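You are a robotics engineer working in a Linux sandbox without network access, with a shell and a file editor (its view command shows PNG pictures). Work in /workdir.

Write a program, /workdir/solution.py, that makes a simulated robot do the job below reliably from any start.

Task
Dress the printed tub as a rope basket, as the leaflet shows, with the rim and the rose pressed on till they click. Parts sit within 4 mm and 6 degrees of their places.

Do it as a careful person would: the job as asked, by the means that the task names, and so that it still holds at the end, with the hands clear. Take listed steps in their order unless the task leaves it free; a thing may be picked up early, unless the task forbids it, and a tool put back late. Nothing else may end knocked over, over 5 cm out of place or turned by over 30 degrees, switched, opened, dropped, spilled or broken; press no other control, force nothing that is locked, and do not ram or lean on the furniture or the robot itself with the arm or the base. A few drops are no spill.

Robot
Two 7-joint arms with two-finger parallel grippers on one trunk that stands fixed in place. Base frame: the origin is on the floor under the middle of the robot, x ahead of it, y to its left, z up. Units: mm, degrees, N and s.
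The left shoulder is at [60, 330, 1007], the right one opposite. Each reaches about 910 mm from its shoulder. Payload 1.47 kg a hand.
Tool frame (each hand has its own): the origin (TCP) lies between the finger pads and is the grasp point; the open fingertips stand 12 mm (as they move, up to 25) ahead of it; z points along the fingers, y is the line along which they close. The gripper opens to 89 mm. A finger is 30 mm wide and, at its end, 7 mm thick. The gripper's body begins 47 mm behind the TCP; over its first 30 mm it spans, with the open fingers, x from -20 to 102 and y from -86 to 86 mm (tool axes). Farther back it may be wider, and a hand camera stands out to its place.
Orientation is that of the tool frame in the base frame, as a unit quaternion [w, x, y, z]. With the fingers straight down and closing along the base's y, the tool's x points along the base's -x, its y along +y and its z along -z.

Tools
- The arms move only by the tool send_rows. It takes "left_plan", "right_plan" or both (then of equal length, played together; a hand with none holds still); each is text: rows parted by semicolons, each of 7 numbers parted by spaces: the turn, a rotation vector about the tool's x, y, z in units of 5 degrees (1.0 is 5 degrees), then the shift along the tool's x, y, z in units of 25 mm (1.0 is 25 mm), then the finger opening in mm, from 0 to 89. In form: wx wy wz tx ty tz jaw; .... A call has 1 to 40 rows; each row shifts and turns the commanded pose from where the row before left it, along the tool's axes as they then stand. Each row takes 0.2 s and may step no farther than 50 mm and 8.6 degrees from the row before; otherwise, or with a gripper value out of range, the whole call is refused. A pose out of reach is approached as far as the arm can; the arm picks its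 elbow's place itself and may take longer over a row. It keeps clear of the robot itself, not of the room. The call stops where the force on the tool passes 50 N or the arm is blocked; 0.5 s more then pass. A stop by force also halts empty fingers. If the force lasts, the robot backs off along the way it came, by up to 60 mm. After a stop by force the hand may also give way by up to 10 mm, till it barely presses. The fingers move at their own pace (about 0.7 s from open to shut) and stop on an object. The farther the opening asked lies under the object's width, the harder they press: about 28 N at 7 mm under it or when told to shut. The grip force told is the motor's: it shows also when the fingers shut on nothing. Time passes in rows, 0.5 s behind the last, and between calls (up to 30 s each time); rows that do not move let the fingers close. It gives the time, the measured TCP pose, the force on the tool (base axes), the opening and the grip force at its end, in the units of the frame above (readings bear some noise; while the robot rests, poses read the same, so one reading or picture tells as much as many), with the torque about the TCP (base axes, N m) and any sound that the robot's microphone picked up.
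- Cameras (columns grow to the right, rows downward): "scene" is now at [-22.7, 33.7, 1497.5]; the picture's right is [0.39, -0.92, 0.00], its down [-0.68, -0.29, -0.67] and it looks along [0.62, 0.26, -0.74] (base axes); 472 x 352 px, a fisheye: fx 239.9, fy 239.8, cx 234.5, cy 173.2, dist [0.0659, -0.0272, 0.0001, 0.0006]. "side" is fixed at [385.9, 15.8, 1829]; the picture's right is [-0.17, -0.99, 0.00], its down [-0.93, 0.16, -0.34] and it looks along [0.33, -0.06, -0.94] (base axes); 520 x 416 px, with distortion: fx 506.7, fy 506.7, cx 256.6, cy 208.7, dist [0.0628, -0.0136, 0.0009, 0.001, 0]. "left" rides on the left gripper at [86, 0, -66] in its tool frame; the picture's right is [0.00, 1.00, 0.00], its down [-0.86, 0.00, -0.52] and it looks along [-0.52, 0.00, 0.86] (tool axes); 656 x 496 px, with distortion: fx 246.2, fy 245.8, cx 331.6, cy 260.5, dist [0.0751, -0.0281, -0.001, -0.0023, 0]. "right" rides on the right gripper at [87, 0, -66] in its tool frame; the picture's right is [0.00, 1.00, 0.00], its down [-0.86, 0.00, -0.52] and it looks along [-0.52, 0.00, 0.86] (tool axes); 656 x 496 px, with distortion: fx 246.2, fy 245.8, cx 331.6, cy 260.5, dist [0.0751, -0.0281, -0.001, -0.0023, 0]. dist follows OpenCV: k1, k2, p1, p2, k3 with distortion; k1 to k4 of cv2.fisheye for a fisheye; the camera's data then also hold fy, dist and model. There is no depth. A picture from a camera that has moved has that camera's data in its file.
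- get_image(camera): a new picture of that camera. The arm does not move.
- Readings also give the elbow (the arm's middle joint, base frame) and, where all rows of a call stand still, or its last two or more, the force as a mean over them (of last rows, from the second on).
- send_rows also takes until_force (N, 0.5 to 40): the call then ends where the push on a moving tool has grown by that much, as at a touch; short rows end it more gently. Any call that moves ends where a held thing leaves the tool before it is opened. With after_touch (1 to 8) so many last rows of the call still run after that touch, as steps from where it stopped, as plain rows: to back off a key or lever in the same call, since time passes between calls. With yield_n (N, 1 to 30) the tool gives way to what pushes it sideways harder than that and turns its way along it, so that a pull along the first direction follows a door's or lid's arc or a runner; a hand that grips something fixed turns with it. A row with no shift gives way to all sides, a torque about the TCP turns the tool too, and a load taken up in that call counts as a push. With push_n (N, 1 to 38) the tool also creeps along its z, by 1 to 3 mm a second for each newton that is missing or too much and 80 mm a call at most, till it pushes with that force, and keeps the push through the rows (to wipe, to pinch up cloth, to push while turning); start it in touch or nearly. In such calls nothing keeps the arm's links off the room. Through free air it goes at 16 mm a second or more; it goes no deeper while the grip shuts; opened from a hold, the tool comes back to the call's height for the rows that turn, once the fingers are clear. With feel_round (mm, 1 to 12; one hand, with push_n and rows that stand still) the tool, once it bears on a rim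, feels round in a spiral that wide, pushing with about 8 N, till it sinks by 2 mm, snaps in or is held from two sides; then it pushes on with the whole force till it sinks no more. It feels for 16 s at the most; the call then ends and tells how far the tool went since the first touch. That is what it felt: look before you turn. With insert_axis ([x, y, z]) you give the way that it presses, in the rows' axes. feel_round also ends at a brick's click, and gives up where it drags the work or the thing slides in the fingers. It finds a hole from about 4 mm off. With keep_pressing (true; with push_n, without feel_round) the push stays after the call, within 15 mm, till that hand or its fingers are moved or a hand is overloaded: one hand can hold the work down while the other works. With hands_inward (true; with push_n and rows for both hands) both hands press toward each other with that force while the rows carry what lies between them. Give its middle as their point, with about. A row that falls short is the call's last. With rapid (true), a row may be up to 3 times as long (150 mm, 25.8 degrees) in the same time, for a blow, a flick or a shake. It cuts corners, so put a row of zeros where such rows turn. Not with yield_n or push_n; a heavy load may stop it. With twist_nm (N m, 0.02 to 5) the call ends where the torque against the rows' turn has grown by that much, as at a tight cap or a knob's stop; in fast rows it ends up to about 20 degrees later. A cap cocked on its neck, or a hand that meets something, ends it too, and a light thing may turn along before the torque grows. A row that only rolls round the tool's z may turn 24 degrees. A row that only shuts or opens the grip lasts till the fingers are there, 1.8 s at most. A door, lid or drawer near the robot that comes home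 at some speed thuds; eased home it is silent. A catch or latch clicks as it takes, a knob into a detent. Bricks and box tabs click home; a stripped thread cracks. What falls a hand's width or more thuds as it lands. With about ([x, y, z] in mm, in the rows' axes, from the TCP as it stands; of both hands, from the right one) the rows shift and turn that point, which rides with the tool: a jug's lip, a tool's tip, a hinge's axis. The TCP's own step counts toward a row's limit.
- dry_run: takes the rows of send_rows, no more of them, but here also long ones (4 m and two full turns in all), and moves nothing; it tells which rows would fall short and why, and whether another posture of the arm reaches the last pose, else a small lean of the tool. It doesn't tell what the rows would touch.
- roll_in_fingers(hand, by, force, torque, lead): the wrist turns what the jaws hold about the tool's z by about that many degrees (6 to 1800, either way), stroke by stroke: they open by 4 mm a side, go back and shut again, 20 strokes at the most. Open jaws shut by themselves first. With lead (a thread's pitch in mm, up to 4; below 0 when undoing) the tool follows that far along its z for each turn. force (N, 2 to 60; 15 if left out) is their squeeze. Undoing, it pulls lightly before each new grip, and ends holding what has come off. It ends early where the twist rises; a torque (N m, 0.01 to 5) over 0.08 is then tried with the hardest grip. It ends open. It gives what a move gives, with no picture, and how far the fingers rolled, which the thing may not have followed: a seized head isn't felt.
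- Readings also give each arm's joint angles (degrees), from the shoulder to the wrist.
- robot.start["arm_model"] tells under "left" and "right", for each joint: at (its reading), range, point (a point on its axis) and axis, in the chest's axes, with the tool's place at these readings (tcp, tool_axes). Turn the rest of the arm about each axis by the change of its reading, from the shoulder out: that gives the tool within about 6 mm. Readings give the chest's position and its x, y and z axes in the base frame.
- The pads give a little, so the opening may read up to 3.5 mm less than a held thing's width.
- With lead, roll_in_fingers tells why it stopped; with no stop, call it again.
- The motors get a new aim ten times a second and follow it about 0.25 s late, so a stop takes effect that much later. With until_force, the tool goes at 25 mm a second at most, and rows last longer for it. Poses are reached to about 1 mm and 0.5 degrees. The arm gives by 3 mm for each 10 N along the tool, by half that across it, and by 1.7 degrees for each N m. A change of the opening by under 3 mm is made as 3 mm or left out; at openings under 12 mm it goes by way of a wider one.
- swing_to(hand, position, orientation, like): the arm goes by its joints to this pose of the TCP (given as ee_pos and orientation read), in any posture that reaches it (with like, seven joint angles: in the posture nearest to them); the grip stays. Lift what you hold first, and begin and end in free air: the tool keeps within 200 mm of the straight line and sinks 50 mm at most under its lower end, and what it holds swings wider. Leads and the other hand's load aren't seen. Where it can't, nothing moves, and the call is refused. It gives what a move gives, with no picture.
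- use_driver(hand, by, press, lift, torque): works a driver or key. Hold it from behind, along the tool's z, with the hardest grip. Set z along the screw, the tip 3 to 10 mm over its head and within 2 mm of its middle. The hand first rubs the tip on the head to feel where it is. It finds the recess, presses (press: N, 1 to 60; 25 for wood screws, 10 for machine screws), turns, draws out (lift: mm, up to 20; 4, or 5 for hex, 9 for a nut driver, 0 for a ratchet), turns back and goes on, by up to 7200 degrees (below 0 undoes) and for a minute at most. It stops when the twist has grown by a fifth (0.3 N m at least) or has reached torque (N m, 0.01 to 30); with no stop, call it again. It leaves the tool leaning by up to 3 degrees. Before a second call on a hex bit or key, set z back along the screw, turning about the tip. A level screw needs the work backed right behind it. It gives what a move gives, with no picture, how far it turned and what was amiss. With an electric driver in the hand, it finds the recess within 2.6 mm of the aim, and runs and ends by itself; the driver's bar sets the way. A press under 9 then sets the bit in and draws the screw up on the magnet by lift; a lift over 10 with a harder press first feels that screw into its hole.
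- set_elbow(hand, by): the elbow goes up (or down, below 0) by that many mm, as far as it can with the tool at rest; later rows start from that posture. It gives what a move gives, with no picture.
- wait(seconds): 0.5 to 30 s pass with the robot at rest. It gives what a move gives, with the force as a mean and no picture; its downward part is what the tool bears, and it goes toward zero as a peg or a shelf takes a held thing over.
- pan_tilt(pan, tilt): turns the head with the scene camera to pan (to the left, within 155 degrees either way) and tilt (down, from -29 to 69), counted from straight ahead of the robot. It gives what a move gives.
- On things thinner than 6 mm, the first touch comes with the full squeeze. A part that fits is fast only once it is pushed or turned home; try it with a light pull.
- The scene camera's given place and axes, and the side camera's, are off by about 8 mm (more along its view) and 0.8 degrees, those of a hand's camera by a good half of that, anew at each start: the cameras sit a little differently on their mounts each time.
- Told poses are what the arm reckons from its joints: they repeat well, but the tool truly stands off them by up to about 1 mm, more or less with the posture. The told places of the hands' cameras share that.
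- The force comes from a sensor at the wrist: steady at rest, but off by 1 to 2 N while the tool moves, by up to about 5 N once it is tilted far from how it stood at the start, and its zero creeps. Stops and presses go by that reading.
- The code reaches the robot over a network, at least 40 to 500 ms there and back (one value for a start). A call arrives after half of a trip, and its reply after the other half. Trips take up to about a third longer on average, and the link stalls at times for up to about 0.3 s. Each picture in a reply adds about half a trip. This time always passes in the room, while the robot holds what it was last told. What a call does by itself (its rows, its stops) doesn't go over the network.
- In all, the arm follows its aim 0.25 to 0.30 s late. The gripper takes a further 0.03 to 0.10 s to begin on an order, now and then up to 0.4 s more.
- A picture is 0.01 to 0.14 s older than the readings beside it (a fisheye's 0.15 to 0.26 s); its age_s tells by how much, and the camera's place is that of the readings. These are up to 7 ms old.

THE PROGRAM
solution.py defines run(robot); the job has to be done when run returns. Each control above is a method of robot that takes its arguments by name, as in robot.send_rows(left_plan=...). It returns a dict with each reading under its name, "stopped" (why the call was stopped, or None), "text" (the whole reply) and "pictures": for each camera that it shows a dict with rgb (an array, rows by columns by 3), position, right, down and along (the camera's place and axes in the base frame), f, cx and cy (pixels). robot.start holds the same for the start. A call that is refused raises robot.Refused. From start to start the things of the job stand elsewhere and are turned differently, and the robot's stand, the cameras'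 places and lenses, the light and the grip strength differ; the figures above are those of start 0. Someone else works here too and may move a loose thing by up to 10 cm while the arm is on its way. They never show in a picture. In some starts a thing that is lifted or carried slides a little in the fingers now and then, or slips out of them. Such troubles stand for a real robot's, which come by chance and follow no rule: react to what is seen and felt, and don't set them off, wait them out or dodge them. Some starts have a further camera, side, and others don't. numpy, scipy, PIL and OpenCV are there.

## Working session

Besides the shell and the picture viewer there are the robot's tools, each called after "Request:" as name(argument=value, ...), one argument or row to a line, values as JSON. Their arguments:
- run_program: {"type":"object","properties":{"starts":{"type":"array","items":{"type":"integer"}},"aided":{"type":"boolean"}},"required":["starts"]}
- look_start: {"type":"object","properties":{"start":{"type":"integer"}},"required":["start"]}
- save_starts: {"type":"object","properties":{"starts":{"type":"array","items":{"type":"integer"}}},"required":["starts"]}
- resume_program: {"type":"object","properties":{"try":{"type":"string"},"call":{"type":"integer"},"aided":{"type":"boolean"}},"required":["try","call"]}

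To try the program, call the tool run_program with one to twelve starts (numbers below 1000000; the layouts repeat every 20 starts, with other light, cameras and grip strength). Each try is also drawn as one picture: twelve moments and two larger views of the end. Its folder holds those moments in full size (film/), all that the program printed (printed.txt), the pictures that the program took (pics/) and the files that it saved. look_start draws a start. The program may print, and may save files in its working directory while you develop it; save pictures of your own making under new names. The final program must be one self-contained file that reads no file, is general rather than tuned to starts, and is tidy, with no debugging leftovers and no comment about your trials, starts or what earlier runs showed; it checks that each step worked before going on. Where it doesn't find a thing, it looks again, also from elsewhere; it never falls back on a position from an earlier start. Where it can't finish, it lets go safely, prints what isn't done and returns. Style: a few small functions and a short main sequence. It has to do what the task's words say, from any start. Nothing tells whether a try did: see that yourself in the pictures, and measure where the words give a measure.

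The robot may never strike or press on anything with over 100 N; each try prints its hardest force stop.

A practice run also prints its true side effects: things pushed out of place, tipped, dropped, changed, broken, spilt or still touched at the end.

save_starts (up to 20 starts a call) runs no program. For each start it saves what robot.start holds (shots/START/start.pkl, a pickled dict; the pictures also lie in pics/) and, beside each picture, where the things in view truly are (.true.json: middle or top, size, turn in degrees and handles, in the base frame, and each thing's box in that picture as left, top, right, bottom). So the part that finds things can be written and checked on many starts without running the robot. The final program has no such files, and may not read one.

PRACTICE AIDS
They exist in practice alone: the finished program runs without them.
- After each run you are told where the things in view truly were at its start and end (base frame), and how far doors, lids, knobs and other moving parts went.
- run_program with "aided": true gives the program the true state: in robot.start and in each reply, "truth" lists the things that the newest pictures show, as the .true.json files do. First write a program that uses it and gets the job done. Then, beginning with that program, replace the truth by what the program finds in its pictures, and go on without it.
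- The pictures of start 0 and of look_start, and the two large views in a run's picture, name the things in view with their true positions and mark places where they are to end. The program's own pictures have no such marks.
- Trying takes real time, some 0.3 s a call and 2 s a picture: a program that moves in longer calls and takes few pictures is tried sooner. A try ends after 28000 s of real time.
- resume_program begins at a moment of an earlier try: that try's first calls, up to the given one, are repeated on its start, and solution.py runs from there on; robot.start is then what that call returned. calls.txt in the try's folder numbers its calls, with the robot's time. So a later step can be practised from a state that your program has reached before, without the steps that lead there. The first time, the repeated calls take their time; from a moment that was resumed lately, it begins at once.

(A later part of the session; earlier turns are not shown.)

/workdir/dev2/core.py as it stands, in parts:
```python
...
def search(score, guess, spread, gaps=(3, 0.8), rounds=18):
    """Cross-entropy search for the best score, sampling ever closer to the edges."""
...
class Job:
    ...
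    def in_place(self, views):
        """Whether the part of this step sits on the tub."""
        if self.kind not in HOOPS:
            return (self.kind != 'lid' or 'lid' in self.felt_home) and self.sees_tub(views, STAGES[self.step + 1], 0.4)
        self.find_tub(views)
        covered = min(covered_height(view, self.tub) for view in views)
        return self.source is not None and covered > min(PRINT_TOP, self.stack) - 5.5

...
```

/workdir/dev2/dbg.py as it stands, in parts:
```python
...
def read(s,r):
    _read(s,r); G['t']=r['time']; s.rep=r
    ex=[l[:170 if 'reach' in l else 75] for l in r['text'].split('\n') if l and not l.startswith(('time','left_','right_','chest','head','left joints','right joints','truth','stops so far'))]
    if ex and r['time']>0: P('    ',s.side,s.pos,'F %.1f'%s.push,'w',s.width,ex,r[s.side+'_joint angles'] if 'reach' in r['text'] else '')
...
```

Request:
run_program(
  starts=[78,88,89,90,91,92,93,94,95,96],
  aided=true,
)

```text
start 78: the program ran to its end; ended at 625 s after 242 calls; force stops 0; side effects: none; picture: runs/058_start78/film.png
truly, at the start (base frame, mm): printed tub middle [712.0, 0.0, 816.0], turned -90.0 degrees; braid hoop middle [602.0, 190.0, 761.0], turned -90.0 degrees; braid hoop middle [752.0, -190.0, 761.0], turned -90.0 degrees; plait hoop middle [602.0, 340.0, 755.0], turned -90.0 degrees; pearl hoop middle [752.0, -340.0, 756.0], turned -90.0 degrees; plait hoop middle [602.0, -340.0, 755.0], turned -90.0 degrees; braid hoop middle [752.0, 190.0, 761.0], turned -90.0 degrees; coiled tub lid middle [602.0, -190.0, 765.0], turned -90.0 degrees; satin rim middle [752.0, 340.0, 757.0], turned -90.0 degrees; rose knob middle [587.0, -20.0, 762.0], turned -90.0 degrees
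truly, at the end (base frame, mm): printed tub middle [713.0, 2.0, 816.0], turned -90.0 degrees; braid hoop middle [712.0, 1.0, 857.0], turned -92.0 degrees; braid hoop middle [714.0, 3.0, 769.0], turned -85.0 degrees; plait hoop middle [713.0, 3.0, 813.0], turned -94.0 degrees; pearl hoop middle [713.0, 3.0, 826.0], turned -88.0 degrees; plait hoop middle [712.0, 0.0, 839.0], turned -89.0 degrees; braid hoop middle [713.0, 1.0, 794.0], turned -91.0 degrees; coiled tub lid middle [712.0, 1.0, 896.0], turned -90.0 degrees; satin rim middle [713.0, 2.0, 879.0], turned -90.0 degrees; rose knob middle [712.0, 1.0, 919.0], turned -90.0 degrees; leaflet middle [960.0, -240.0, 873.0], turned -90.0 degrees; grey work board middle [677.0, 0.0, 744.0], turned -90.0 degrees
Trying again: the braid is not where it was
Trying again: the fingers are empty
The basket is dressed.

start 88: the program ran to its end; ended at 503 s after 217 calls; force stops 0; side effects: none; picture: runs/058_start88/film.png
truly, at the start (base frame, mm): printed tub middle [712.0, 0.0, 816.0], turned -90.0 degrees; braid hoop middle [602.0, 190.0, 761.0], turned -90.0 degrees; braid hoop middle [752.0, -190.0, 761.0], turned -90.0 degrees; plait hoop middle [602.0, 340.0, 755.0], turned -90.0 degrees; pearl hoop middle [752.0, -340.0, 756.0], turned -90.0 degrees; plait hoop middle [602.0, -340.0, 755.0], turned -90.0 degrees; braid hoop middle [752.0, 190.0, 761.0], turned -90.0 degrees; coiled tub lid middle [602.0, -190.0, 765.0], turned -90.0 degrees; satin rim middle [752.0, 340.0, 757.0], turned -90.0 degrees; rose knob middle [587.0, -20.0, 762.0], turned -90.0 degrees; grey work board middle [677.0, 0.0, 744.0], turned -90.0 degrees
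truly, at the end (base frame, mm): printed tub middle [714.0, -2.0, 816.0], turned -90.0 degrees; braid hoop middle [714.0, -2.0, 769.0], turned -92.0 degrees; braid hoop middle [713.0, -1.0, 857.0], turned -88.0 degrees; plait hoop middle [715.0, -2.0, 813.0], turned -93.0 degrees; pearl hoop middle [712.0, -2.0, 826.0], turned -89.0 degrees; plait hoop middle [713.0, -2.0, 839.0], turned -91.0 degrees; braid hoop middle [714.0, -2.0, 794.0], turned -92.0 degrees; coiled tub lid middle [714.0, -1.0, 896.0], turned -90.0 degrees; satin rim middle [714.0, -2.0, 879.0], turned -91.0 degrees; rose knob middle [714.0, -1.0, 919.0], turned -90.0 degrees; leaflet middle [960.0, -240.0, 873.0], turned -90.0 degrees; grey work board middle [677.0, 0.0, 744.0], turned -90.0 degrees
The basket is dressed.

start 89: the program ran to its end; ended at 594 s after 258 calls; force stops 0; side effects: none; picture: runs/058_start89/film.png
truly, at the start (base frame, mm): printed tub middle [712.0, 0.0, 816.0], turned -90.0 degrees; braid hoop middle [602.0, 190.0, 761.0], turned -90.0 degrees; braid hoop middle [752.0, -190.0, 761.0], turned -90.0 degrees; plait hoop middle [602.0, 340.0, 755.0], turned -90.0 degrees; pearl hoop middle [752.0, -340.0, 756.0], turned -90.0 degrees; plait hoop middle [602.0, -340.0, 755.0], turned -90.0 degrees; braid hoop middle [752.0, 190.0, 761.0], turned -90.0 degrees; coiled tub lid middle [602.0, -190.0, 765.0], turned -90.0 degrees; satin rim middle [752.0, 340.0, 757.0], turned -90.0 degrees; rose knob middle [587.0, -20.0, 762.0], turned -90.0 degrees
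truly, at the end (base frame, mm): printed tub middle [713.0, 0.0, 816.0], turned -90.0 degrees; braid hoop middle [713.0, -1.0, 857.0], turned -92.0 degrees; braid hoop middle [715.0, 0.0, 769.0], turned -90.0 degrees; plait hoop middle [714.0, 1.0, 839.0], turned -59.0 degrees; pearl hoop middle [714.0, 1.0, 826.0], turned -89.0 degrees; plait hoop middle [715.0, -1.0, 813.0], turned -86.0 degrees; braid hoop middle [714.0, 1.0, 794.0], turned -89.0 degrees; coiled tub lid middle [713.0, 0.0, 896.0], turned -89.0 degrees; satin rim middle [713.0, 0.0, 879.0], turned -93.0 degrees; rose knob middle [713.0, 0.0, 919.0], turned -90.0 degrees; grey work board middle [677.0, 0.0, 744.0], turned -90.0 degrees; leaflet middle [960.0, -240.0, 873.0], turned -90.0 degrees; napkin middle [876.0, 562.0, 758.0], its own corners [[880.0, 675.0, 741.0], [917.0, 583.0, 741.0], [835.0, 468.0, 741.0], [790.0, 622.0, 741.0]], 33% lying open
Trying again: the fingers are empty
Trying again: the rose has turned in the fingers
The basket is dressed.

start 90: the program ran to its end; ended at 812 s after 302 calls; force stops 0; side effects: none; picture: runs/058_start90/film.png
truly, at the start (base frame, mm): printed tub middle [712.0, 0.0, 816.0], turned -90.0 degrees; braid hoop middle [602.0, 190.0, 761.0], turned -90.0 degrees; braid hoop middle [752.0, -190.0, 761.0], turned -90.0 degrees; plait hoop middle [602.0, 340.0, 755.0], turned -90.0 degrees; pearl hoop middle [752.0, -340.0, 756.0], turned -90.0 degrees; plait hoop middle [602.0, -340.0, 755.0], turned -90.0 degrees; braid hoop middle [752.0, 190.0, 761.0], turned -90.0 degrees; coiled tub lid middle [602.0, -190.0, 765.0], turned -90.0 degrees; satin rim middle [752.0, 340.0, 757.0], turned -90.0 degrees; rose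 knob middle [587.0, -20.0, 762.0], turned -90.0 degrees; grey work board middle [677.0, 0.0, 744.0], turned -90.0 degrees
truly, at the end (base frame, mm): printed tub middle [715.0, -3.0, 816.0], turned -90.0 degrees; braid hoop middle [714.0, -1.0, 857.0], turned -91.0 degrees; braid hoop middle [715.0, -2.0, 794.0], turned -89.0 degrees; plait hoop middle [714.0, -2.0, 839.0], turned -90.0 degrees; pearl hoop middle [714.0, -1.0, 826.0], turned -88.0 degrees; plait hoop middle [714.0, -4.0, 813.0], turned -86.0 degrees; braid hoop middle [715.0, -4.0, 769.0], turned -92.0 degrees; coiled tub lid middle [713.0, -3.0, 896.0], turned -86.0 degrees; satin rim middle [715.0, -3.0, 879.0], turned -90.0 degrees; rose knob middle [713.0, -3.0, 919.0], turned -79.0 degrees; grey work board middle [677.0, 0.0, 744.0], turned -90.0 degrees; leaflet middle [960.0, -240.0, 873.0], turned -90.0 degrees; napkin middle [876.0, 562.0, 758.0], its own corners [[880.0, 675.0, 741.0], [917.0, 583.0, 741.0], [835.0, 468.0, 741.0], [790.0, 622.0, 741.0]], 33% lying open
Trying again: the fingers are empty
Trying again: a pearl hoop was neither loose nor in its place
Trying again: a pearl hoop was neither loose nor in its place
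Trying again: the fingers are empty
Trying again: the rose has turned in the fingers
The basket is dressed.

start 91: the program ran to its end; ended at 502 s after 217 calls; force stops 0; side effects: none; picture: runs/058_start91/film.png
truly, at the start (base frame, mm): printed tub middle [712.0, 0.0, 816.0], turned -90.0 degrees; braid hoop middle [602.0, 190.0, 761.0], turned -90.0 degrees; braid hoop middle [752.0, -190.0, 761.0], turned -90.0 degrees; plait hoop middle [602.0, 340.0, 755.0], turned -90.0 degrees; pearl hoop middle [752.0, -340.0, 756.0], turned -90.0 degrees; plait hoop middle [602.0, -340.0, 755.0], turned -90.0 degrees; braid hoop middle [752.0, 190.0, 761.0], turned -90.0 degrees; coiled tub lid middle [602.0, -190.0, 765.0], turned -90.0 degrees; satin rim middle [752.0, 340.0, 757.0], turned -90.0 degrees; rose knob middle [587.0, -20.0, 762.0], turned -90.0 degrees; grey work board middle [677.0, 0.0, 744.0], turned -90.0 degrees
truly, at the end (base frame, mm): printed tub middle [714.0, -1.0, 816.0], turned -90.0 degrees; braid hoop middle [714.0, -2.0, 794.0], turned -91.0 degrees; braid hoop middle [714.0, 1.0, 769.0], turned -90.0 degrees; plait hoop middle [714.0, 1.0, 839.0], turned -89.0 degrees; pearl hoop middle [714.0, -2.0, 826.0], turned -89.0 degrees; plait hoop middle [714.0, -1.0, 813.0], turned -90.0 degrees; braid hoop middle [713.0, -1.0, 857.0], turned -91.0 degrees; coiled tub lid middle [713.0, -1.0, 896.0], turned -90.0 degrees; satin rim middle [714.0, -1.0, 879.0], turned -91.0 degrees; rose knob middle [713.0, -1.0, 919.0], turned -90.0 degrees; leaflet middle [960.0, -240.0, 873.0], turned -90.0 degrees; grey work board middle [677.0, 0.0, 744.0], turned -90.0 degrees
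The basket is dressed.

start 92: the program ran to its end; ended at 577 s after 243 calls; force stops 0; side effects: none; picture: runs/058_start92/film.png
truly, at the start (base frame, mm): printed tub middle [712.0, 0.0, 816.0], turned -90.0 degrees; braid hoop middle [602.0, 190.0, 761.0], turned -90.0 degrees; braid hoop middle [752.0, -190.0, 761.0], turned -90.0 degrees; plait hoop middle [602.0, 340.0, 755.0], turned -90.0 degrees; pearl hoop middle [752.0, -340.0, 756.0], turned -90.0 degrees; plait hoop middle [602.0, -340.0, 755.0], turned -90.0 degrees; braid hoop middle [752.0, 190.0, 761.0], turned -90.0 degrees; coiled tub lid middle [602.0, -190.0, 765.0], turned -90.0 degrees; satin rim middle [752.0, 340.0, 757.0], turned -90.0 degrees; rose knob middle [587.0, -20.0, 762.0], turned -90.0 degrees
truly, at the end (base frame, mm): printed tub middle [712.0, -1.0, 816.0], turned -90.0 degrees; braid hoop middle [711.0, 0.0, 857.0], turned -92.0 degrees; braid hoop middle [711.0, -1.0, 769.0], turned -89.0 degrees; plait hoop middle [712.0, 1.0, 839.0], turned -92.0 degrees; pearl hoop middle [712.0, -1.0, 826.0], turned -89.0 degrees; plait hoop middle [713.0, -1.0, 813.0], turned -89.0 degrees; braid hoop middle [713.0, -1.0, 794.0], turned -95.0 degrees; coiled tub lid middle [711.0, -1.0, 896.0], turned -90.0 degrees; satin rim middle [712.0, -1.0, 879.0], turned -91.0 degrees; rose knob middle [711.0, -1.0, 919.0], turned -90.0 degrees; leaflet middle [960.0, -240.0, 873.0], turned -90.0 degrees; grey work board middle [677.0, 0.0, 744.0], turned -90.0 degrees
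Trying again: the hoop has sagged in the fingers
Trying again: the fingers met something
The basket is dressed.

start 93: the program ran to its end; ended at 481 s after 219 calls; force stops 0; side effects: none; picture: runs/058_start93/film.png
truly, at the start (base frame, mm): printed tub middle [712.0, 0.0, 816.0], turned -90.0 degrees; braid hoop middle [602.0, 190.0, 761.0], turned -90.0 degrees; braid hoop middle [752.0, -190.0, 761.0], turned -90.0 degrees; plait hoop middle [602.0, 340.0, 755.0], turned -90.0 degrees; pearl hoop middle [752.0, -340.0, 756.0], turned -90.0 degrees; plait hoop middle [602.0, -340.0, 755.0], turned -90.0 degrees; braid hoop middle [752.0, 190.0, 761.0], turned -90.0 degrees; coiled tub lid middle [602.0, -190.0, 765.0], turned -90.0 degrees; satin rim middle [752.0, 340.0, 757.0], turned -90.0 degrees; rose knob middle [587.0, -20.0, 762.0], turned -90.0 degrees; grey work board middle [677.0, 0.0, 744.0], turned -90.0 degrees
truly, at the end (base frame, mm): printed tub middle [713.0, -1.0, 816.0], turned -90.0 degrees; braid hoop middle [714.0, -2.0, 794.0], turned -90.0 degrees; braid hoop middle [712.0, -2.0, 857.0], turned -90.0 degrees; plait hoop middle [713.0, 1.0, 813.0], turned -89.0 degrees; pearl hoop middle [714.0, -2.0, 826.0], turned -87.0 degrees; plait hoop middle [712.0, -1.0, 839.0], turned -88.0 degrees; braid hoop middle [713.0, -2.0, 769.0], turned -91.0 degrees; coiled tub lid middle [712.0, -1.0, 896.0], turned -89.0 degrees; satin rim middle [713.0, -1.0, 879.0], turned -90.0 degrees; rose knob middle [712.0, -1.0, 919.0], turned -90.0 degrees; leaflet middle [960.0, -240.0, 873.0], turned -90.0 degrees; grey work board middle [677.0, 0.0, 744.0], turned -90.0 degrees
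The basket is dressed.

start 94: the program ran to its end; ended at 559 s after 247 calls; force stops 0; side effects: none; picture: runs/058_start94/film.png
truly, at the start (base frame, mm): printed tub middle [712.0, 0.0, 816.0], turned -90.0 degrees; braid hoop middle [602.0, 190.0, 761.0], turned -90.0 degrees; braid hoop middle [752.0, -190.0, 761.0], turned -90.0 degrees; plait hoop middle [602.0, 340.0, 755.0], turned -90.0 degrees; pearl hoop middle [752.0, -340.0, 756.0], turned -90.0 degrees; plait hoop middle [602.0, -340.0, 755.0], turned -90.0 degrees; braid hoop middle [752.0, 190.0, 761.0], turned -90.0 degrees; coiled tub lid middle [602.0, -190.0, 765.0], turned -90.0 degrees; satin rim middle [752.0, 340.0, 757.0], turned -90.0 degrees; rose knob middle [587.0, -20.0, 762.0], turned -90.0 degrees
truly, at the end (base frame, mm): printed tub middle [712.0, -1.0, 816.0], turned -90.0 degrees; braid hoop middle [712.0, 1.0, 857.0], turned -91.0 degrees; braid hoop middle [713.0, -1.0, 769.0], turned -101.0 degrees; plait hoop middle [713.0, -2.0, 813.0], turned -92.0 degrees; pearl hoop middle [712.0, -1.0, 826.0], turned -82.0 degrees; plait hoop middle [712.0, -1.0, 839.0], turned -87.0 degrees; braid hoop middle [713.0, -1.0, 794.0], turned -92.0 degrees; coiled tub lid middle [711.0, -1.0, 896.0], turned -89.0 degrees; satin rim middle [712.0, -1.0, 879.0], turned -95.0 degrees; rose knob middle [711.0, -1.0, 919.0], turned -90.0 degrees; leaflet middle [960.0, -240.0, 873.0], turned -90.0 degrees; grey work board middle [677.0, 0.0, 744.0], turned -90.0 degrees
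Trying again: the fingers are empty
Trying again: the hoop has sagged in the fingers
Trying again: the fingers are empty
The basket is dressed.

start 95: the program ran to its end; ended at 619 s after 226 calls; force stops 0; side effects: none; picture: runs/058_start95/film.png
truly, at the start (base frame, mm): printed tub middle [712.0, 0.0, 816.0], turned -90.0 degrees; braid hoop middle [602.0, 190.0, 761.0], turned -90.0 degrees; braid hoop middle [752.0, -190.0, 761.0], turned -90.0 degrees; plait hoop middle [602.0, 340.0, 755.0], turned -90.0 degrees; pearl hoop middle [752.0, -340.0, 756.0], turned -90.0 degrees; plait hoop middle [602.0, -340.0, 755.0], turned -90.0 degrees; braid hoop middle [752.0, 190.0, 761.0], turned -90.0 degrees; coiled tub lid middle [602.0, -190.0, 765.0], turned -90.0 degrees; satin rim middle [752.0, 340.0, 757.0], turned -90.0 degrees; rose knob middle [587.0, -20.0, 762.0], turned -90.0 degrees
truly, at the end (base frame, mm): printed tub middle [713.0, 0.0, 816.0], turned -90.0 degrees; braid hoop middle [713.0, 1.0, 857.0], turned -91.0 degrees; braid hoop middle [713.0, 1.0, 769.0], turned -91.0 degrees; plait hoop middle [713.0, 0.0, 813.0], turned -92.0 degrees; pearl hoop middle [713.0, 1.0, 826.0], turned -89.0 degrees; plait hoop middle [713.0, 0.0, 839.0], turned -89.0 degrees; braid hoop middle [713.0, 0.0, 794.0], turned -92.0 degrees; coiled tub lid middle [713.0, -1.0, 896.0], turned -90.0 degrees; satin rim middle [713.0, 0.0, 879.0], turned -90.0 degrees; rose knob middle [713.0, -1.0, 919.0], turned -90.0 degrees; leaflet middle [960.0, -240.0, 873.0], turned -90.0 degrees; grey work board middle [677.0, 0.0, 744.0], turned -90.0 degrees
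Trying again: the plait is not where it was
The basket is dressed.

start 96: the program ran to its end; ended at 553 s after 243 calls; force stops 0; side effects: none; picture: runs/058_start96/film.png
truly, at the start (base frame, mm): printed tub middle [712.0, 0.0, 816.0], turned -90.0 degrees; braid hoop middle [602.0, 190.0, 761.0], turned -90.0 degrees; braid hoop middle [752.0, -190.0, 761.0], turned -90.0 degrees; plait hoop middle [602.0, 340.0, 755.0], turned -90.0 degrees; pearl hoop middle [752.0, -340.0, 756.0], turned -90.0 degrees; plait hoop middle [602.0, -340.0, 755.0], turned -90.0 degrees; braid hoop middle [752.0, 190.0, 761.0], turned -90.0 degrees; coiled tub lid middle [602.0, -190.0, 765.0], turned -90.0 degrees; satin rim middle [752.0, 340.0, 757.0], turned -90.0 degrees; rose knob middle [587.0, -20.0, 762.0], turned -90.0 degrees
truly, at the end (base frame, mm): printed tub middle [714.0, -1.0, 816.0], turned -90.0 degrees; braid hoop middle [713.0, 0.0, 857.0], turned -93.0 degrees; braid hoop middle [715.0, 0.0, 769.0], turned -89.0 degrees; plait hoop middle [715.0, -1.0, 813.0], turned -93.0 degrees; pearl hoop middle [714.0, -3.0, 826.0], turned -86.0 degrees; plait hoop middle [713.0, -2.0, 839.0], turned -88.0 degrees; braid hoop middle [714.0, -2.0, 794.0], turned -89.0 degrees; coiled tub lid middle [713.0, -2.0, 896.0], turned -87.0 degrees; satin rim middle [714.0, -1.0, 879.0], turned -94.0 degrees; rose knob middle [713.0, -2.0, 919.0], turned -90.0 degrees; leaflet middle [960.0, -240.0, 873.0], turned -90.0 degrees; grey work board middle [677.0, 0.0, 744.0], turned -90.0 degrees
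Trying again: the hoop has sagged in the fingers
Trying again: the rim is not where it was
The basket is dressed.
```

```bash
cd /workdir/runs; sed -n '/step 3 pearl/,/step 4/p' 058_start90/log.txt | grep -v "survey\|MISHAP\|widths" | cut -c1-130 | head -24; echo; grep -B4 -A1 "pick MISHAP the fingers met" 058_start92/log.txt | cut -c1-200; echo; sed -n '/step 8 rose/,$p' 053_start87/log.txt | grep -v "tub #\|survey" | cut -c1-120 | head -34
```

```text
254 == step 3 pearl in place False ([66, 70], 84)
254    tub #21 [710.7  -2.6 749. ] 0.54 err [-1.3 -1.6  0. ] tilt 0
254    grasp [ 751.8 -338.5] right 27
290    picked 8.8 [-0.1  0.  -0.5]
300    tub #23 [711.2  -1.3 749. ] 0.50 err [-0.8 -0.3  0. ] tilt 0
306      right [663.  -26.3 908.5] F 1.2 w 8.8 ['stopped in row 13 (right hand): the force on the tool changed by as much as'] 
314    tub #25 [711.5  -3.5 748.9] 0.54 err [-0.5 -2.5 -0.1] tilt 0
314 == step 3 pearl in place False ([78, 86], 84)
314    tub #25 [711.5  -3.5 748.9] 0.54 err [-0.5 -2.5 -0.1] tilt 0
314    hanging 16 84
332    tub #26 [711.8  -2.8 748.9] 0.52 err [-0.2 -1.8 -0.1] tilt 0
343    poke left [728.1  27.7 861.3] (40, array([-15. ,  33.5,  24.4]), 150, 86)
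350    tub #27 [712.5   0.4 748.9] 0.52 err [ 0.5  1.4 -0.1] tilt 0
361    poke right [729.6 -29.5 861.2] (40, array([-15. , -33.5,  24.4]), 150, 86)
370    tub #29 [712.6  -2.4 748.9] 0.54 err [ 0.6 -1.4 -0.1] tilt 0
370 == step 3 pearl in place False ([78, 86], 84)
370    tub #29 [712.6  -2.5 748.9] 0.54 err [ 0.6 -1.5 -0.1] tilt 0
370    hanging 16 -96
387    tub #30 [712.3  -2.5 748.9] 0.52 err [ 0.3 -1.5 -0.1] tilt 0
398    poke left [729.4  27.3 861.9] (40, array([-15. ,  33.5,  24.4]), 150, 86)
405    tub #31 [712.6   0.1 748.9] 0.55 err [ 0.6  1.1 -0.1] tilt 0
415    poke right [729.6 -30.  861.5] (40, array([-15. , -33.5,  24.4]), 150, 86)
425    tub #33 [710.9  -2.3 748.9] 0.59 err [-1.1 -1.3 -0.1] tilt 0
425 == step 3 pearl in place False ([78, 87], 84)

178    survey #17 rim [752. 339.] 1.67 | plait [603.7 338.2 752.2  -2.5  -0.9] 0.61 | rose [585. -23.] 0.60 | plait [ 600.2 -339.9  751.6    1.8    1. ] 0.60 | braid [604. 188.] 0.48 | pearl [ 749. -3
178    grasp [603.7 338.2] left -27
198    survey #18 plait [602.7 340.3 750.1  -0.6  -0.5] 0.56 err [0.7 0.3 1.1] tilt 0 | rose [628. 203.] 0.32
208      left [554.8 365.  786.5] F 0.4 w 27.2 ['stopped in row 6 (left hand): the force on the tool changed by as much as w'] 
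208    pick MISHAP the fingers met something
214    put_on MISHAP the fingers met something

459 == step 8 rose in place False [ -2.8 -34.1   0. ] 0.14
459    rose #44 [592.7 -14.8 749.6] None err [5.7 5.2 0.6] tilt 0
466    rose #45 [588.  -18.7 749.6] None err [1.  1.3 0.6] tilt 0
466    grasp [588.  -18.7] right 0
480    picked 31.1 [-0.1 -0.2  0.8]
488    held rose [0.6 0.1 0.  0.  0. ] 0.78 err [-0.8  0.3  1.3] tilt 1
490    held rose [0.4 0.  0.  0.  0. ] 0.70 err [-0.1 -0.2  1.1] tilt 0
493      right [704.3   3.7 939.7] F -0.1 w 31.1 ['stopped in row 8 (right hand): the force on the tool changed by as mu
495    held rose [0.5 0.  0.  0.  0. ] 0.78 err [-0.4  0.6  1.3] tilt 0
497    held rose [0.3 0.  0.  0.  0. ] 0.70 err [-0.6  0.3  1.1] tilt 0
500      right [705.1   3.  939.6] F -0.2 w 31.1 ['stopped in row 8 (right hand): the force on the tool changed by as mu
502    held rose [ 0.5 -0.  -0.   0.   0. ] 0.77 err [-0.2 -0.1  1.3] tilt 0
504    held rose [0.4 0.2 0.  0.  0. ] 0.69 err [-0.7 -0.2  1. ] tilt 0
507      right [706.7   2.9 941.3] F 0.4 w 31.1 ['stopped in row 7 (right hand): the force on the tool changed by as muc
509    held rose [ 0.5 -0.   0.   0.   0. ] 0.78 err [-0.4  0.4  1. ] tilt 1
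511    held rose [ 0.5  0.3 -0.   0.   0. ] 0.69 err [-0.7  0.   1.4] tilt 1
515      right [704.3   2.5 940.9] F 0.5 w 31.1 ['stopped in row 7 (right hand): the force on the tool changed by as muc
517    held rose [0.6 0.1 0.  0.  0. ] 0.78 err [-0.4  0.2  1.4] tilt 1
518    held rose [0.6 0.1 0.  0.  0. ] 0.69 err [-0.2  0.9  1.2] tilt 1
522      right [705.    3.5 941.1] F 0.4 w 31.1 ['stopped in row 8 (right hand): the force on the tool changed by as muc
524    held rose [ 0.6  0.1 -0.   0.   0. ] 0.78 err [-0.7 -0.1  1.3] tilt 1
526    held rose [0.4 0.  0.  0.  0. ] 0.71 err [-0.7 -0.2  1.1] tilt 1
529      right [705.    1.5 941.2] F 0.3 w 31.1 ['stopped in row 7 (right hand): the force on the tool changed by as muc
531    seat MISHAP the rose does not go on
541      right [579.9 -20.4 779.5] F 0.5 w 31.1 ['stopped in row 17 (right hand): the force on the tool changed by as mu
542    widths 0.0 0.0 0.0 0.0 0.0 0.0 0.0 0.0 0.0 0.0 0.0 0.0 0.0 0.0 0.0 0.0 0.0 0.0 0.0 0.0 0.0 0.0 0.0 0.0 0.0 0.0 0.
551    put_on MISHAP the rose does not go on
554 == step 8 rose in place False [ 4.2 28.4  0. ] 0.13
554    rose #60 [593.4 -15.9 749.6] None err [6.4 5.1 0.6] tilt 0
562    rose #61 [588.4 -20.2 749.6] None err [1.4 0.8 0.6] tilt 0
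562    grasp [588.4 -20.2] right 0
576    picked 31.1 [ 0.6  0.  -0. ]
584    held rose [ 0.5  0.2 -0.   0.   0. ] 0.78 err [0.3 0.3 0.6] tilt 1
585    held rose [0.6 0.  0.  0.  0. ] 0.70 err [0.9 0.3 0.6] tilt 0
```

```bash
cd /workdir/runs; python3 - <<'E'
import glob,re,collections,numpy as np
B=collections.defaultdict(list);A=collections.defaultdict(list);Z=[]
for r in sorted(glob.glob('049*')+glob.glob('05[0238]*')+glob.glob('03[123]*')):
    L=open(r+'/log.txt').read().split('\n'); seen=set(); last={}
    if '053_start78' in r: continue
    rose=False; zs=[]
    for l in L:
        m=re.search(r'== step (\d) \w+ in place (\w+) \(\[(\d+), (\d+)\], (\d+)',l)
        if m:
            s=int(m[1]); c=min(int(m[3]),int(m[4]))
            if s not in seen: B[s].append(c); seen.add(s)
            if m[2]=='True': A[s].append(c)
        if 'step 8' in l: rose=True
        m=re.search(r'\[[^\]]* (9[34]\d\.?\d?) *\] F \S+ w 3\d.*stopped',l)
        if rose and m: zs.append(m[1])
        m=re.search(r'\[[^\]]* (9[34]\d\.?\d?) *\] F (\S+) w 3\d.*snap',l)
        if rose and m: zs.append('snap'+m[1])
    Z.append(r[9:]+':'+' '.join(z.replace('snap9','s').removeprefix('9') for z in zs))
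for s in range(6): print(s,'before',sorted(B[s])[:2],np.median(B[s]),sorted(B[s])[-5:],'after',sorted(A[s])[:5],np.median(A[s]))
print(' | '.join(Z))
E
```

```text
0 before [13, 13] 18.0 [19, 20, 20, 20, 20] after [30, 31, 32, 32, 32] 34.0
1 before [30, 31] 34.0 [36, 36, 36, 36, 36] after [54, 56, 56, 56, 56] 59.0
2 before [53, 56] 59.0 [60, 60, 60, 61, 61] after [66, 66, 69, 69, 69] 70.0
3 before [66, 66] 70.0 [72, 72, 73, 73, 73] after [79, 80, 81, 82, 82] 84.0
4 before [79, 80] 84.0 [85, 86, 86, 86, 86] after [91, 94, 94, 94, 94] 95.0
5 before [91, 93] 95.0 [97, 97, 97, 97, 98] after [112, 112, 112, 112, 112] 112.0
10:s33.1 | 11:s35.3 | 12:s33.8 | 13:35.3 s33.8 | 14:35.3 s33.9 | 15: | 16: | 17:s33.9 | 18:35.6 s33.7 | 19:s33.4 | 14:40.6 41.6 42.3 s34.9 | 15:36.5 s35. | 16:34.6 s33.3 | 22:40.9 38.8 37.7 40.5 41.1 39.2 36. s34.3 | 24:35.4 s33.9 | 25:34.6 s32.9 | 28:36. s34.3 | 29:35.4 s33.6 | 33: | 39:36.5 s34.6 | 33:36.1 s34.7 | 40:35. s33.8 | 41: | 43:35.6 s34. | 44:36. s34.7 | 45:35.8 s34.4 | 46:35.3 s33.6 | 47:35.3 s33.5 | 48:35.9 s34.1 | 49:36.6 s35.1 | 50:35.9 s34.6 | 51:35.3 s33.6 | 52:35.9 s34.5 | 53:34.7 s33.2 | 54:s34.2 | 55:41. 40.5 42.9 36.7 s35.1 | 56:35.8 s34.4 | 57:s33.6 | 58:34.7 s33.2 | 59:s35.1 | 60:35.5 s33.8 | 61:34.7 s33. | 62:36.3 s34.7 | 63: | 64:35.1 s33.5 | 65:35.3 s33.6 | 66:35.7 s34.2 | 67:35.8 s34.1 | 68:36.3 s34.8 | 69:35.1 s33.7 | 63:35.7 s34. | 68:36.3 s34.3 | 70:35.9 s34.4 | 71:35.8 s34.2 | 72:39.4 35.8 s34.4 | 73:36.1 s34.8 | 74:35.8 s33.5 | 75:35.6 s33.8 | 76:35.8 s34.2 | 77:34.9 s33.4 | 79:39.5 39.9 36.4 41.5 41.5 40.5 36.4 s34.9 | 80:35.1 s33.7 | 81:36.3 s34.7 | 82:40.1 36.6 s34.6 | 83:35.7 s34. | 84:36. s34.5 | 85:35.1 s33.4 | 86:35.3 s33.8 | 87:39.7 39.6 41.3 40.9 41.1 41.2 36.4 s34.9 | 78:35.7 s34.1 | 88:35.4 s34. | 89:35.4 s33.8 |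 90:35.7 s34.4 | 91:35.2 s33.5 | 92:35.5 s33.7 | 93:38. s33.6 | 94:37.9 s33.6 | 95:34.8 s33.1 | 96:36.2 s34.4
```

```bash
cd /workdir/dev2; sed -i 's/covered > min(PRINT_TOP, self.stack) - 5.5/covered > min(PRINT_TOP, self.stack) - 7/' core.py; awk 'length>125{print FILENAME": "FNR": "length}' core.py; python3 -m pyflakes core.py 2>&1 | head; wc -l core.py; sed -n '/^def plan_route/,$p' core.py
```

```text
core.py: 260: 133
core.py: 263: 126
core.py: 302: 131
python3.13: No module named pyflakes
728 core.py
def plan_route(hand, part, pose, heading, tub):
    """The tool's poses from the grasp, low over the board and up beside the tub, to over its top.

    The part starts its crossing to the tub tipped up, to clear the lip even if it droops in the fingers."""
    def holding(place, *angles):
        offset, rot = grasp(hand, part, *angles)
        return place + offset, rot

    offset, rot = grasp(hand, part, heading)
    home = home_heading(hand, part, tub, -np.sign(hand.roll(pose[:3] + offset, rot)))
    home += np.clip(wrap(heading - home), -10, 10)
    axes, lifted, top = frames(pose), pose[:3] + CARRY * UP, tub + (part.meets + HOVER) * UP
    out = (pose[:3] - tub) * FLAT * min(1, 160 / apart(pose, tub))
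    lean = next((lean for lean in range(4) if hand.reaches(*holding(top, home, lean))), 4)
    return [(pose[:3] + axes @ offset, axes @ rot), (lifted + axes @ offset, axes @ rot),
            holding(tub * FLAT + out + lifted[2] * UP, heading), holding(top + out + 15 * UP, heading, 10),
            holding(top, home, lean)]


def way_in(route, tub):
    """The pose high over the start of a route, tipped as for the crossing, which spares reach."""
    return clear_above(route[0][0], tub), route[3][1]


def choose_grasp(hands, kind, parts, tub):
    """The part, hand and heading that leave room to spare and turn the part least."""
    part, options = PARTS[kind], []
    for target, hand, change in product([f for f in parts if f.kind == kind], hands, range(-180, 180, 10)):
        heading, others = home_heading(hand, part, tub, hand.sign) + change, [f for f in parts if f is not target]
        route = plan_route(hand, part, target.pose, heading, tub)
        clearance = min(room(*route[0], part.width + 18, tub, others), room(*route[2], part.width, tub, []))
        if all(hand.reaches(*pose) for pose in [way_in(route, tub), *route]) and clearance > -10:
            crossing = max(0, hand.sign * (tub[1] - target.pose[1]))
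            options.append((abs(change) + 20 * max(0, 6 - clearance) + crossing - 100 * target.score, target, hand, heading))
    if not options:
        raise Mishap('no %s is in sight and reach' % kind)
    return min(options, key=lambda option: option[0])[1:]


def choose_rose_grasp(hands, place, heading, tub):
    """Hand, pose and opening for a stray rose, and the lean to set it down with: upright if that can be, else as it is."""
    options, level = [], place[2] - tub[2]
    for hand, change, lean in product(hands, range(-180, 180, 12), (15, 30, 0, -15, -30, -45, -60)):
        rot, square = attitude((heading or 0) + change, lean), heading is not None and abs(change) <= 12 and lean >= 0
        pos = place + 9 * (rot[:, 2] + square * rot[:, 0]) * FLAT + (4 + 15 * abs(rot[2, 0])) * UP - rot @ FINGERTIP
        clearance = room(pos, rot, 50, tub - level * UP, [Found(1, 'rose', tub)])  # on the lid, only the peg is in the way
        if hand.reaches(pos, rot) and hand.reaches(clear_above(pos, tub), rot) and clearance > 0:
            cost = (abs(change) if square else 200 + abs(lean)) + 5 * max(0, 8 - clearance) + apart(pos, hand.shoulder) / 20
            options.append((cost, hand, (pos, rot), 50, 65 * square - lean))
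    if not options:
        raise Mishap('the rose is out of reach')
    return min(options, key=lambda option: option[0])[1:]


# ---------------------------------------------------------------- the job

class Job:
    def __init__(self, hands):
        self.hands, self.step, self.misses = hands, 0, 0
        self.tub = self.home = self.source = None
        self.places, self.levels, self.felt_home = [], [], set()

    @property
    def kind(self):
        return ORDER[self.step]

    @property
    def stack(self):
        """The height of the hoops on the tub once this step is done."""
        return TUB_FOOT + sum(PARTS[kind].height for kind in HOOPS[:self.step + 1])

    def nearest_hand(self, pos):
        return min(self.hands, key=lambda hand: apart(hand.shoulder, pos))

    def look_round(self):
        for hand in self.hands:
            if hand.mount is None:
                hand.wake()
            if self.misses:
                hand.go_to_lookout(self.misses)
        return [hand.look() for hand in self.hands]

    def find_board(self, views):
        """The height of the board, from the red rim that lies on it."""
        outline = PARTS['rim'].outline
        pose, score = best(fit(view, outline, guess, [6, 6, 12, 0, 0])
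                           for view in views for guess in scan(view, outline, np.r_[640:860:25], 2))
        if score < 0.5:
            raise Mishap('the rim is not to be seen')
        self.tub = pose[2] * UP

    def sees_tub(self, views, outline, least):
        """Whether the tub shows this outline at its last place or, to both cameras, elsewhere. Notes where."""
        pose, score = best(fit(view, outline, self.tub, SIDEWAYS) for view in views)
        if score < 0.4:
            guesses = [guess for view in views for guess in scan(view, outline, [self.tub[2]], 4)]
            places = [[fit(view, outline, guess, SIDEWAYS) for view in views] for guess in guesses]
            fits, agreement = best((fits, min(score for _, score in fits)) for fits in places)
            if agreement > 0.25:
                pose, score = best(fits)
        if score > least:
            self.tub, self.home = pose[:3], pose[:3] if self.home is None else self.home
        return score > least

    def find_tub(self, views):
        if not self.sees_tub(views, STAGES[self.step], 0.3):
            raise Mishap('the tub is not to be seen')

    def sight_tub(self, view, outline):
        """Corrects the tub's place from a close look, in which a held part may hide half of it."""
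        pose, score = fit(view, outline, self.tub, SIDEWAYS)
        if score < 0.27:
            raise Mishap('the tub is not where it was')
        self.tub = pose[:3]

    def in_place(self, views):
        """Whether the part of this step sits on the tub."""
        if self.kind not in HOOPS:
            return (self.kind != 'lid' or 'lid' in self.felt_home) and self.sees_tub(views, STAGES[self.step + 1], 0.4)
        self.find_tub(views)
        covered = min(covered_height(view, self.tub) for view in views)
        return self.source is not None and covered > min(PRINT_TOP, self.stack) - 7

    def approach(self, hand, target, heading):
        """Hovers over the part, looking again till it lies where it is expected. Gives the route."""
        part = PARTS[target.kind]
        route = plan_route(hand, part, target.pose, heading, self.tub)
        hand.move(*way_in(route, self.tub), part.width + 18, rest=0)
        hand.move(route[1][0] - part.grip * UP, route[1][1], rest=2)
        guess = np.r_[target.pose[:2], self.tub[2], target.pose[3:]]
        seen = survey([hand.look()], ORDER[self.step:], self.tub, 2.5 * (target.kind != 'rose'), [guess])
        pose = next((f.pose for f in seen if f.kind == target.kind and apart(f.pose, target.pose) < 15), None)
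        if pose is None:
            raise Mishap('the %s is not where it was' % target.kind)
        if np.hypot(*pose[3:]) < 3 and abs(pose[2] - self.tub[2]) < 7:
            self.tub[2] = np.median(self.levels or pose[2])
            pose[2:] = self.tub[2], 0, 0
            self.places.append(pose[:3])
        return plan_route(hand, part, pose, heading, self.tub)

    def pick(self, hand, pose, width):
        pos, rot = pose
        hand.move(pos - 25 * rot[:, 2], rot, step=15)
        hand.move(pos, rot, step=5, rest=2, touch=5)
        if np.linalg.norm(hand.pos - pos) > 3:
            raise Mishap('the fingers met something')
        hand.move(jaw=0, rest=3)
        hand.gripped = hand.width
        if abs(hand.width - width) > 4.5:
            raise Mishap('the grasp is not right')

    def aim(self, hand, held):
        """Where the hand has to be for the held part to meet the tub, from a look at both."""
        view, under = hand.look(), hand.pos + hand.rot @ held
        self.sight_tub(view, {'lid': TUB_UNDER_LID, 'rose': TUB_WITH_LID}.get(self.kind, TUB_LIP))
        if self.kind == 'rose':
            under, score = fit(view, HELD_ROSE, under, [1.5, 1.5, 0, 0, 0])
            if score < 0.5 or abs(hand.width - hand.gripped) > 0.6:
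                raise Mishap('the rose has turned in the fingers')
        return hand.pos + self.tub + PARTS[self.kind].meets * UP - under[:3]

    def seat(self, hand, hover):
        """Centres the held part over the tub and lowers it, feeling whether it goes in."""
        part, (pos, rot) = PARTS[self.kind], hover
        held = rot.T @ (self.tub + (part.meets + HOVER) * UP - pos)
        hand.move(pos, rot, rest=2)
        for probe in ([0, 0, 0], [0, 0, 0], [2, 0, 0], [-2, 0, 0], [0, 2, 0], [0, -2, 0]):
            meets = self.aim(hand, held)
            if self.kind == 'rose':
                hand.move(meets + 4 * UP, rot, step=8, rest=2)
                meets = self.aim(hand, held)
            hand.move(meets + probe + (4 if self.kind == 'rose' else 8) * UP, rot, step=15)
            hand.move(meets + probe - (part.sinks + 9) * UP, rot, step=1.5, touch=4)
            sunk = meets[2] - hand.pos[2]
            if hand.stopped and sunk > part.sinks / 2:
                if self.kind in HOOPS:  # the inner finger stands on the tub's lip
                    self.levels.append(self.tub[2] + part.sinks - sunk - 0.5)
                    self.tub[2] = np.median(self.levels)
                if self.kind == 'lid':
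                    self.felt_home.add('lid')
                if self.kind != 'rose':
                    return hand.move(hand.pos + (2.5 + max(0, sunk - part.sinks)) * UP)
                if hand.press():
                    return self.felt_home.add('rose')
            hand.move(hand.pos * FLAT + pos[2] * UP, step=5, rest=2)
        raise Mishap('the %s does not go on' % self.kind)

    def put_on(self, parts):
        """Fetches the part of this step and sets it on the tub."""
        target, hand, heading = choose_grasp(self.hands, self.kind, parts, self.tub)
        passed = []
        try:
            route = self.approach(hand, target, heading)
            self.pick(hand, route[0], PARTS[self.kind].width)
            self.source = target.pose[:3]
            for pose, following in zip(route, route[1:]):
                passed.append(pose)
                hand.move(*following, step=25, rest=0)
                if self.kind in HOOPS and hand.width > hand.gripped + 0.25:
                    raise Mishap('the hoop has sagged in the fingers')
            self.seat(hand, route[-1])
        except Mishap:
            if passed and hand.width > 3:
                put_back(hand, passed)
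            raise
        finally:
            hand.withdraw(self.tub[2])

    def set_aside(self, hand, pose, opening, lean):
        """Takes up a stray part and sets it down, with this lean of the hand, on a place that another has left."""
        free, (pos, rot) = min(self.places, key=lambda p: apart(p, hand.shoulder)), pose
        tipped = attitude(hand.bearing(free) - 30 * hand.sign, lean, 180)
        try:
            hand.move(clear_above(pos, self.tub), rot, opening)
            self.pick(hand, pose, PARTS[self.kind].width)
            hand.move(clear_above(pos, self.tub), rot, step=25, rest=0)
            hand.move(clear_above(free, self.tub), tipped, step=25, rest=0)
            hand.move(free + 60 * UP, tipped, step=25)
            hand.move(free + 22 * UP, tipped, step=1.5, touch=3)
        finally:
            hand.withdraw(self.tub[2])

    def take_off_lid(self):
        """Takes a lid that has fallen on the tub by its peg, with the jaws wide along the way it came."""
        hand, heading = self.nearest_hand(self.source), azimuth(self.source - self.tub)
        rot = attitude(heading - 90 * hand.sign, 20, 180)
        self.set_aside(hand, (self.tub + turn('z', heading) @ [12, 0, 156] - rot @ FINGERTIP, rot), 89, 20)

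    def bring_back(self):
        """Takes the tub by its wall and slides it to where it first stood, in reach of both hands."""
        hand = self.nearest_hand(self.tub)
        rot = attitude(hand.bearing(self.tub), 25, 180)
        offset = 48 * hand.sign * rot[:, 1] + 129 * UP - rot @ FINGERTIP
        try:
            hand.move(clear_above(self.tub + offset, self.tub), rot, 40)
            self.pick(hand, (self.tub + offset, rot), 13 if self.kind == 'lid' else 5)
            hand.move(hand.pos + (self.home - self.tub) * FLAT, step=6)
        finally:
            hand.withdraw(self.tub[2])

    def fetch_rose(self, views):
        """Looks at the rose from straight above, where only a fallen one shows its base, and deals with it."""
        place, _ = find_rose(views, self.tub, self.tub, 450)
        hand = self.nearest_hand(place)
        rot = attitude(hand.bearing(place), 20, 180)
        hand.move(clear_above(place - rot @ MOUNT, self.tub), rot, rest=2)
        view = hand.look()
        hand.go_to_lookout()
        place, heading = find_rose([view], self.tub, place, 30)
        if heading is None and apart(place, self.tub) > 110:
            self.put_on([Found(1, 'rose', np.r_[place, 0, 0])])
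        else:
            self.set_aside(*choose_rose_grasp(self.hands, place, heading, self.tub))

    def poke(self, hand, outline, jaw, point, high, low):
        """Lowers a point of the tool along the tub's axis, between two heights, till something touches."""
        rot = attitude(-15 * hand.sign, 15, 180)
        hand.move(self.tub + [-12, 0, high + 70], rot, jaw, rest=2)
        self.sight_tub(hand.look(), outline)
        pos = self.tub - rot @ point
        hand.move(pos + high * UP, rot, step=15)
        hand.move(pos + low * UP, rot, step=2, touch=4)

    def press_home(self):
        """Presses the rim or the rose, which lies in its place, till it snaps."""
        hand, (jaw, length, top) = self.hands[0 if self.tub[1] > -20 else 1], PRESSED[self.kind]
        try:
            self.poke(hand, STAGES[self.step + 1], jaw, [-15, 0, length], top + 9, top - 5)
            if not hand.press():
                raise Mishap('the %s does not snap' % self.kind)
            self.felt_home.add(self.kind)
        finally:
            hand.withdraw(self.tub[2])

    def unhook(self, raised):
        """Pinches the raised side of a hoop that is hooked on the tub's lip, which levels it, and lets it go."""
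        hand = self.nearest_hand(self.tub + 50 * raised)
        heading = hand.bearing(self.tub)
        rot = attitude(heading, 15, 90 + (heading - azimuth(raised)) % 180)
        pos = self.tub + 20 * raised + 141 * UP - rot @ FINGERTIP
        try:
            hand.move(pos + 55 * UP, rot, 89)
            hand.move(pos, rot, step=2, touch=4)
            hand.move(hand.pos + 34 * raised, jaw=24, step=5)
            hand.move(jaw=0, rest=3)
        finally:
            hand.withdraw(self.tub[2])

    def sweep(self):
        """Strokes down either side of the tub with a finger, to free a hoop that sticks there."""
        for hand in self.hands:
            try:
                self.poke(hand, TUB_LIP, 40, FINGERTIP + [-15, 33.5 * hand.sign, 0], 150, max(75, self.stack + 2))
            finally:
                hand.withdraw(self.tub[2])

    def free_hoop(self, views):
        """Helps down a hoop that is neither on the board nor in its place."""
        tilt, raised = hanging_hoop(views, PARTS[self.kind], self.tub)
        if tilt > 30:
            self.unhook(raised)
        else:
            self.sweep()
        raise Mishap('a %s hoop was neither loose nor in its place' % self.kind)

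    def work(self):
        """Looks at how things stand and does the next thing that is due."""
        views = self.look_round()
        if self.tub is None:
            self.find_board(views)
        while self.in_place(views):
            if self.kind in PRESSED and self.kind not in self.felt_home:
                return self.press_home()
            self.step, self.source, self.misses = self.step + 1, None, 0
            if self.step == len(ORDER):
                return
        if self.kind == 'lid' and self.source is not None and not survey(views, ['lid'], self.tub):
            return self.take_off_lid()
        self.find_tub(views)
        if self.kind == 'rose':
            return self.fetch_rose(views)
        parts = survey(views, ORDER[self.step:], self.tub)
        missing = ORDER[self.step:].count(self.kind) - sum(part.kind == self.kind for part in parts)
        if self.kind in HOOPS and self.source is not None and missing and self.misses < 5:
            return self.free_hoop(views)
        if self.misses % 2 and apart(self.tub, self.home) > 20:
            return self.bring_back()
        self.put_on(parts)


def put_back(hand, route):
    """Carries a held part back along its route and lowers it till it touches."""
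    for pos, rot in route[:0:-1]:
        hand.move(pos, rot, step=25)
    hand.move(route[0][0] - 2 * UP, route[0][1], step=3, touch=4)


def run(robot):
    job, tries = Job([Hand(robot, 'left'), Hand(robot, 'right')]), []
    while job.step < len(ORDER) and tries.count(job.step) < 12:
        tries.append(job.step)
        try:
            job.work()
            job.misses = 0
        except (Mishap, robot.Refused) as mishap:
            print('Trying again:', mishap)
            job.misses += 1
    print('Not done: ' + ', '.join(ORDER[job.step:]) if job.step < len(ORDER) else 'The basket is dressed.')
```

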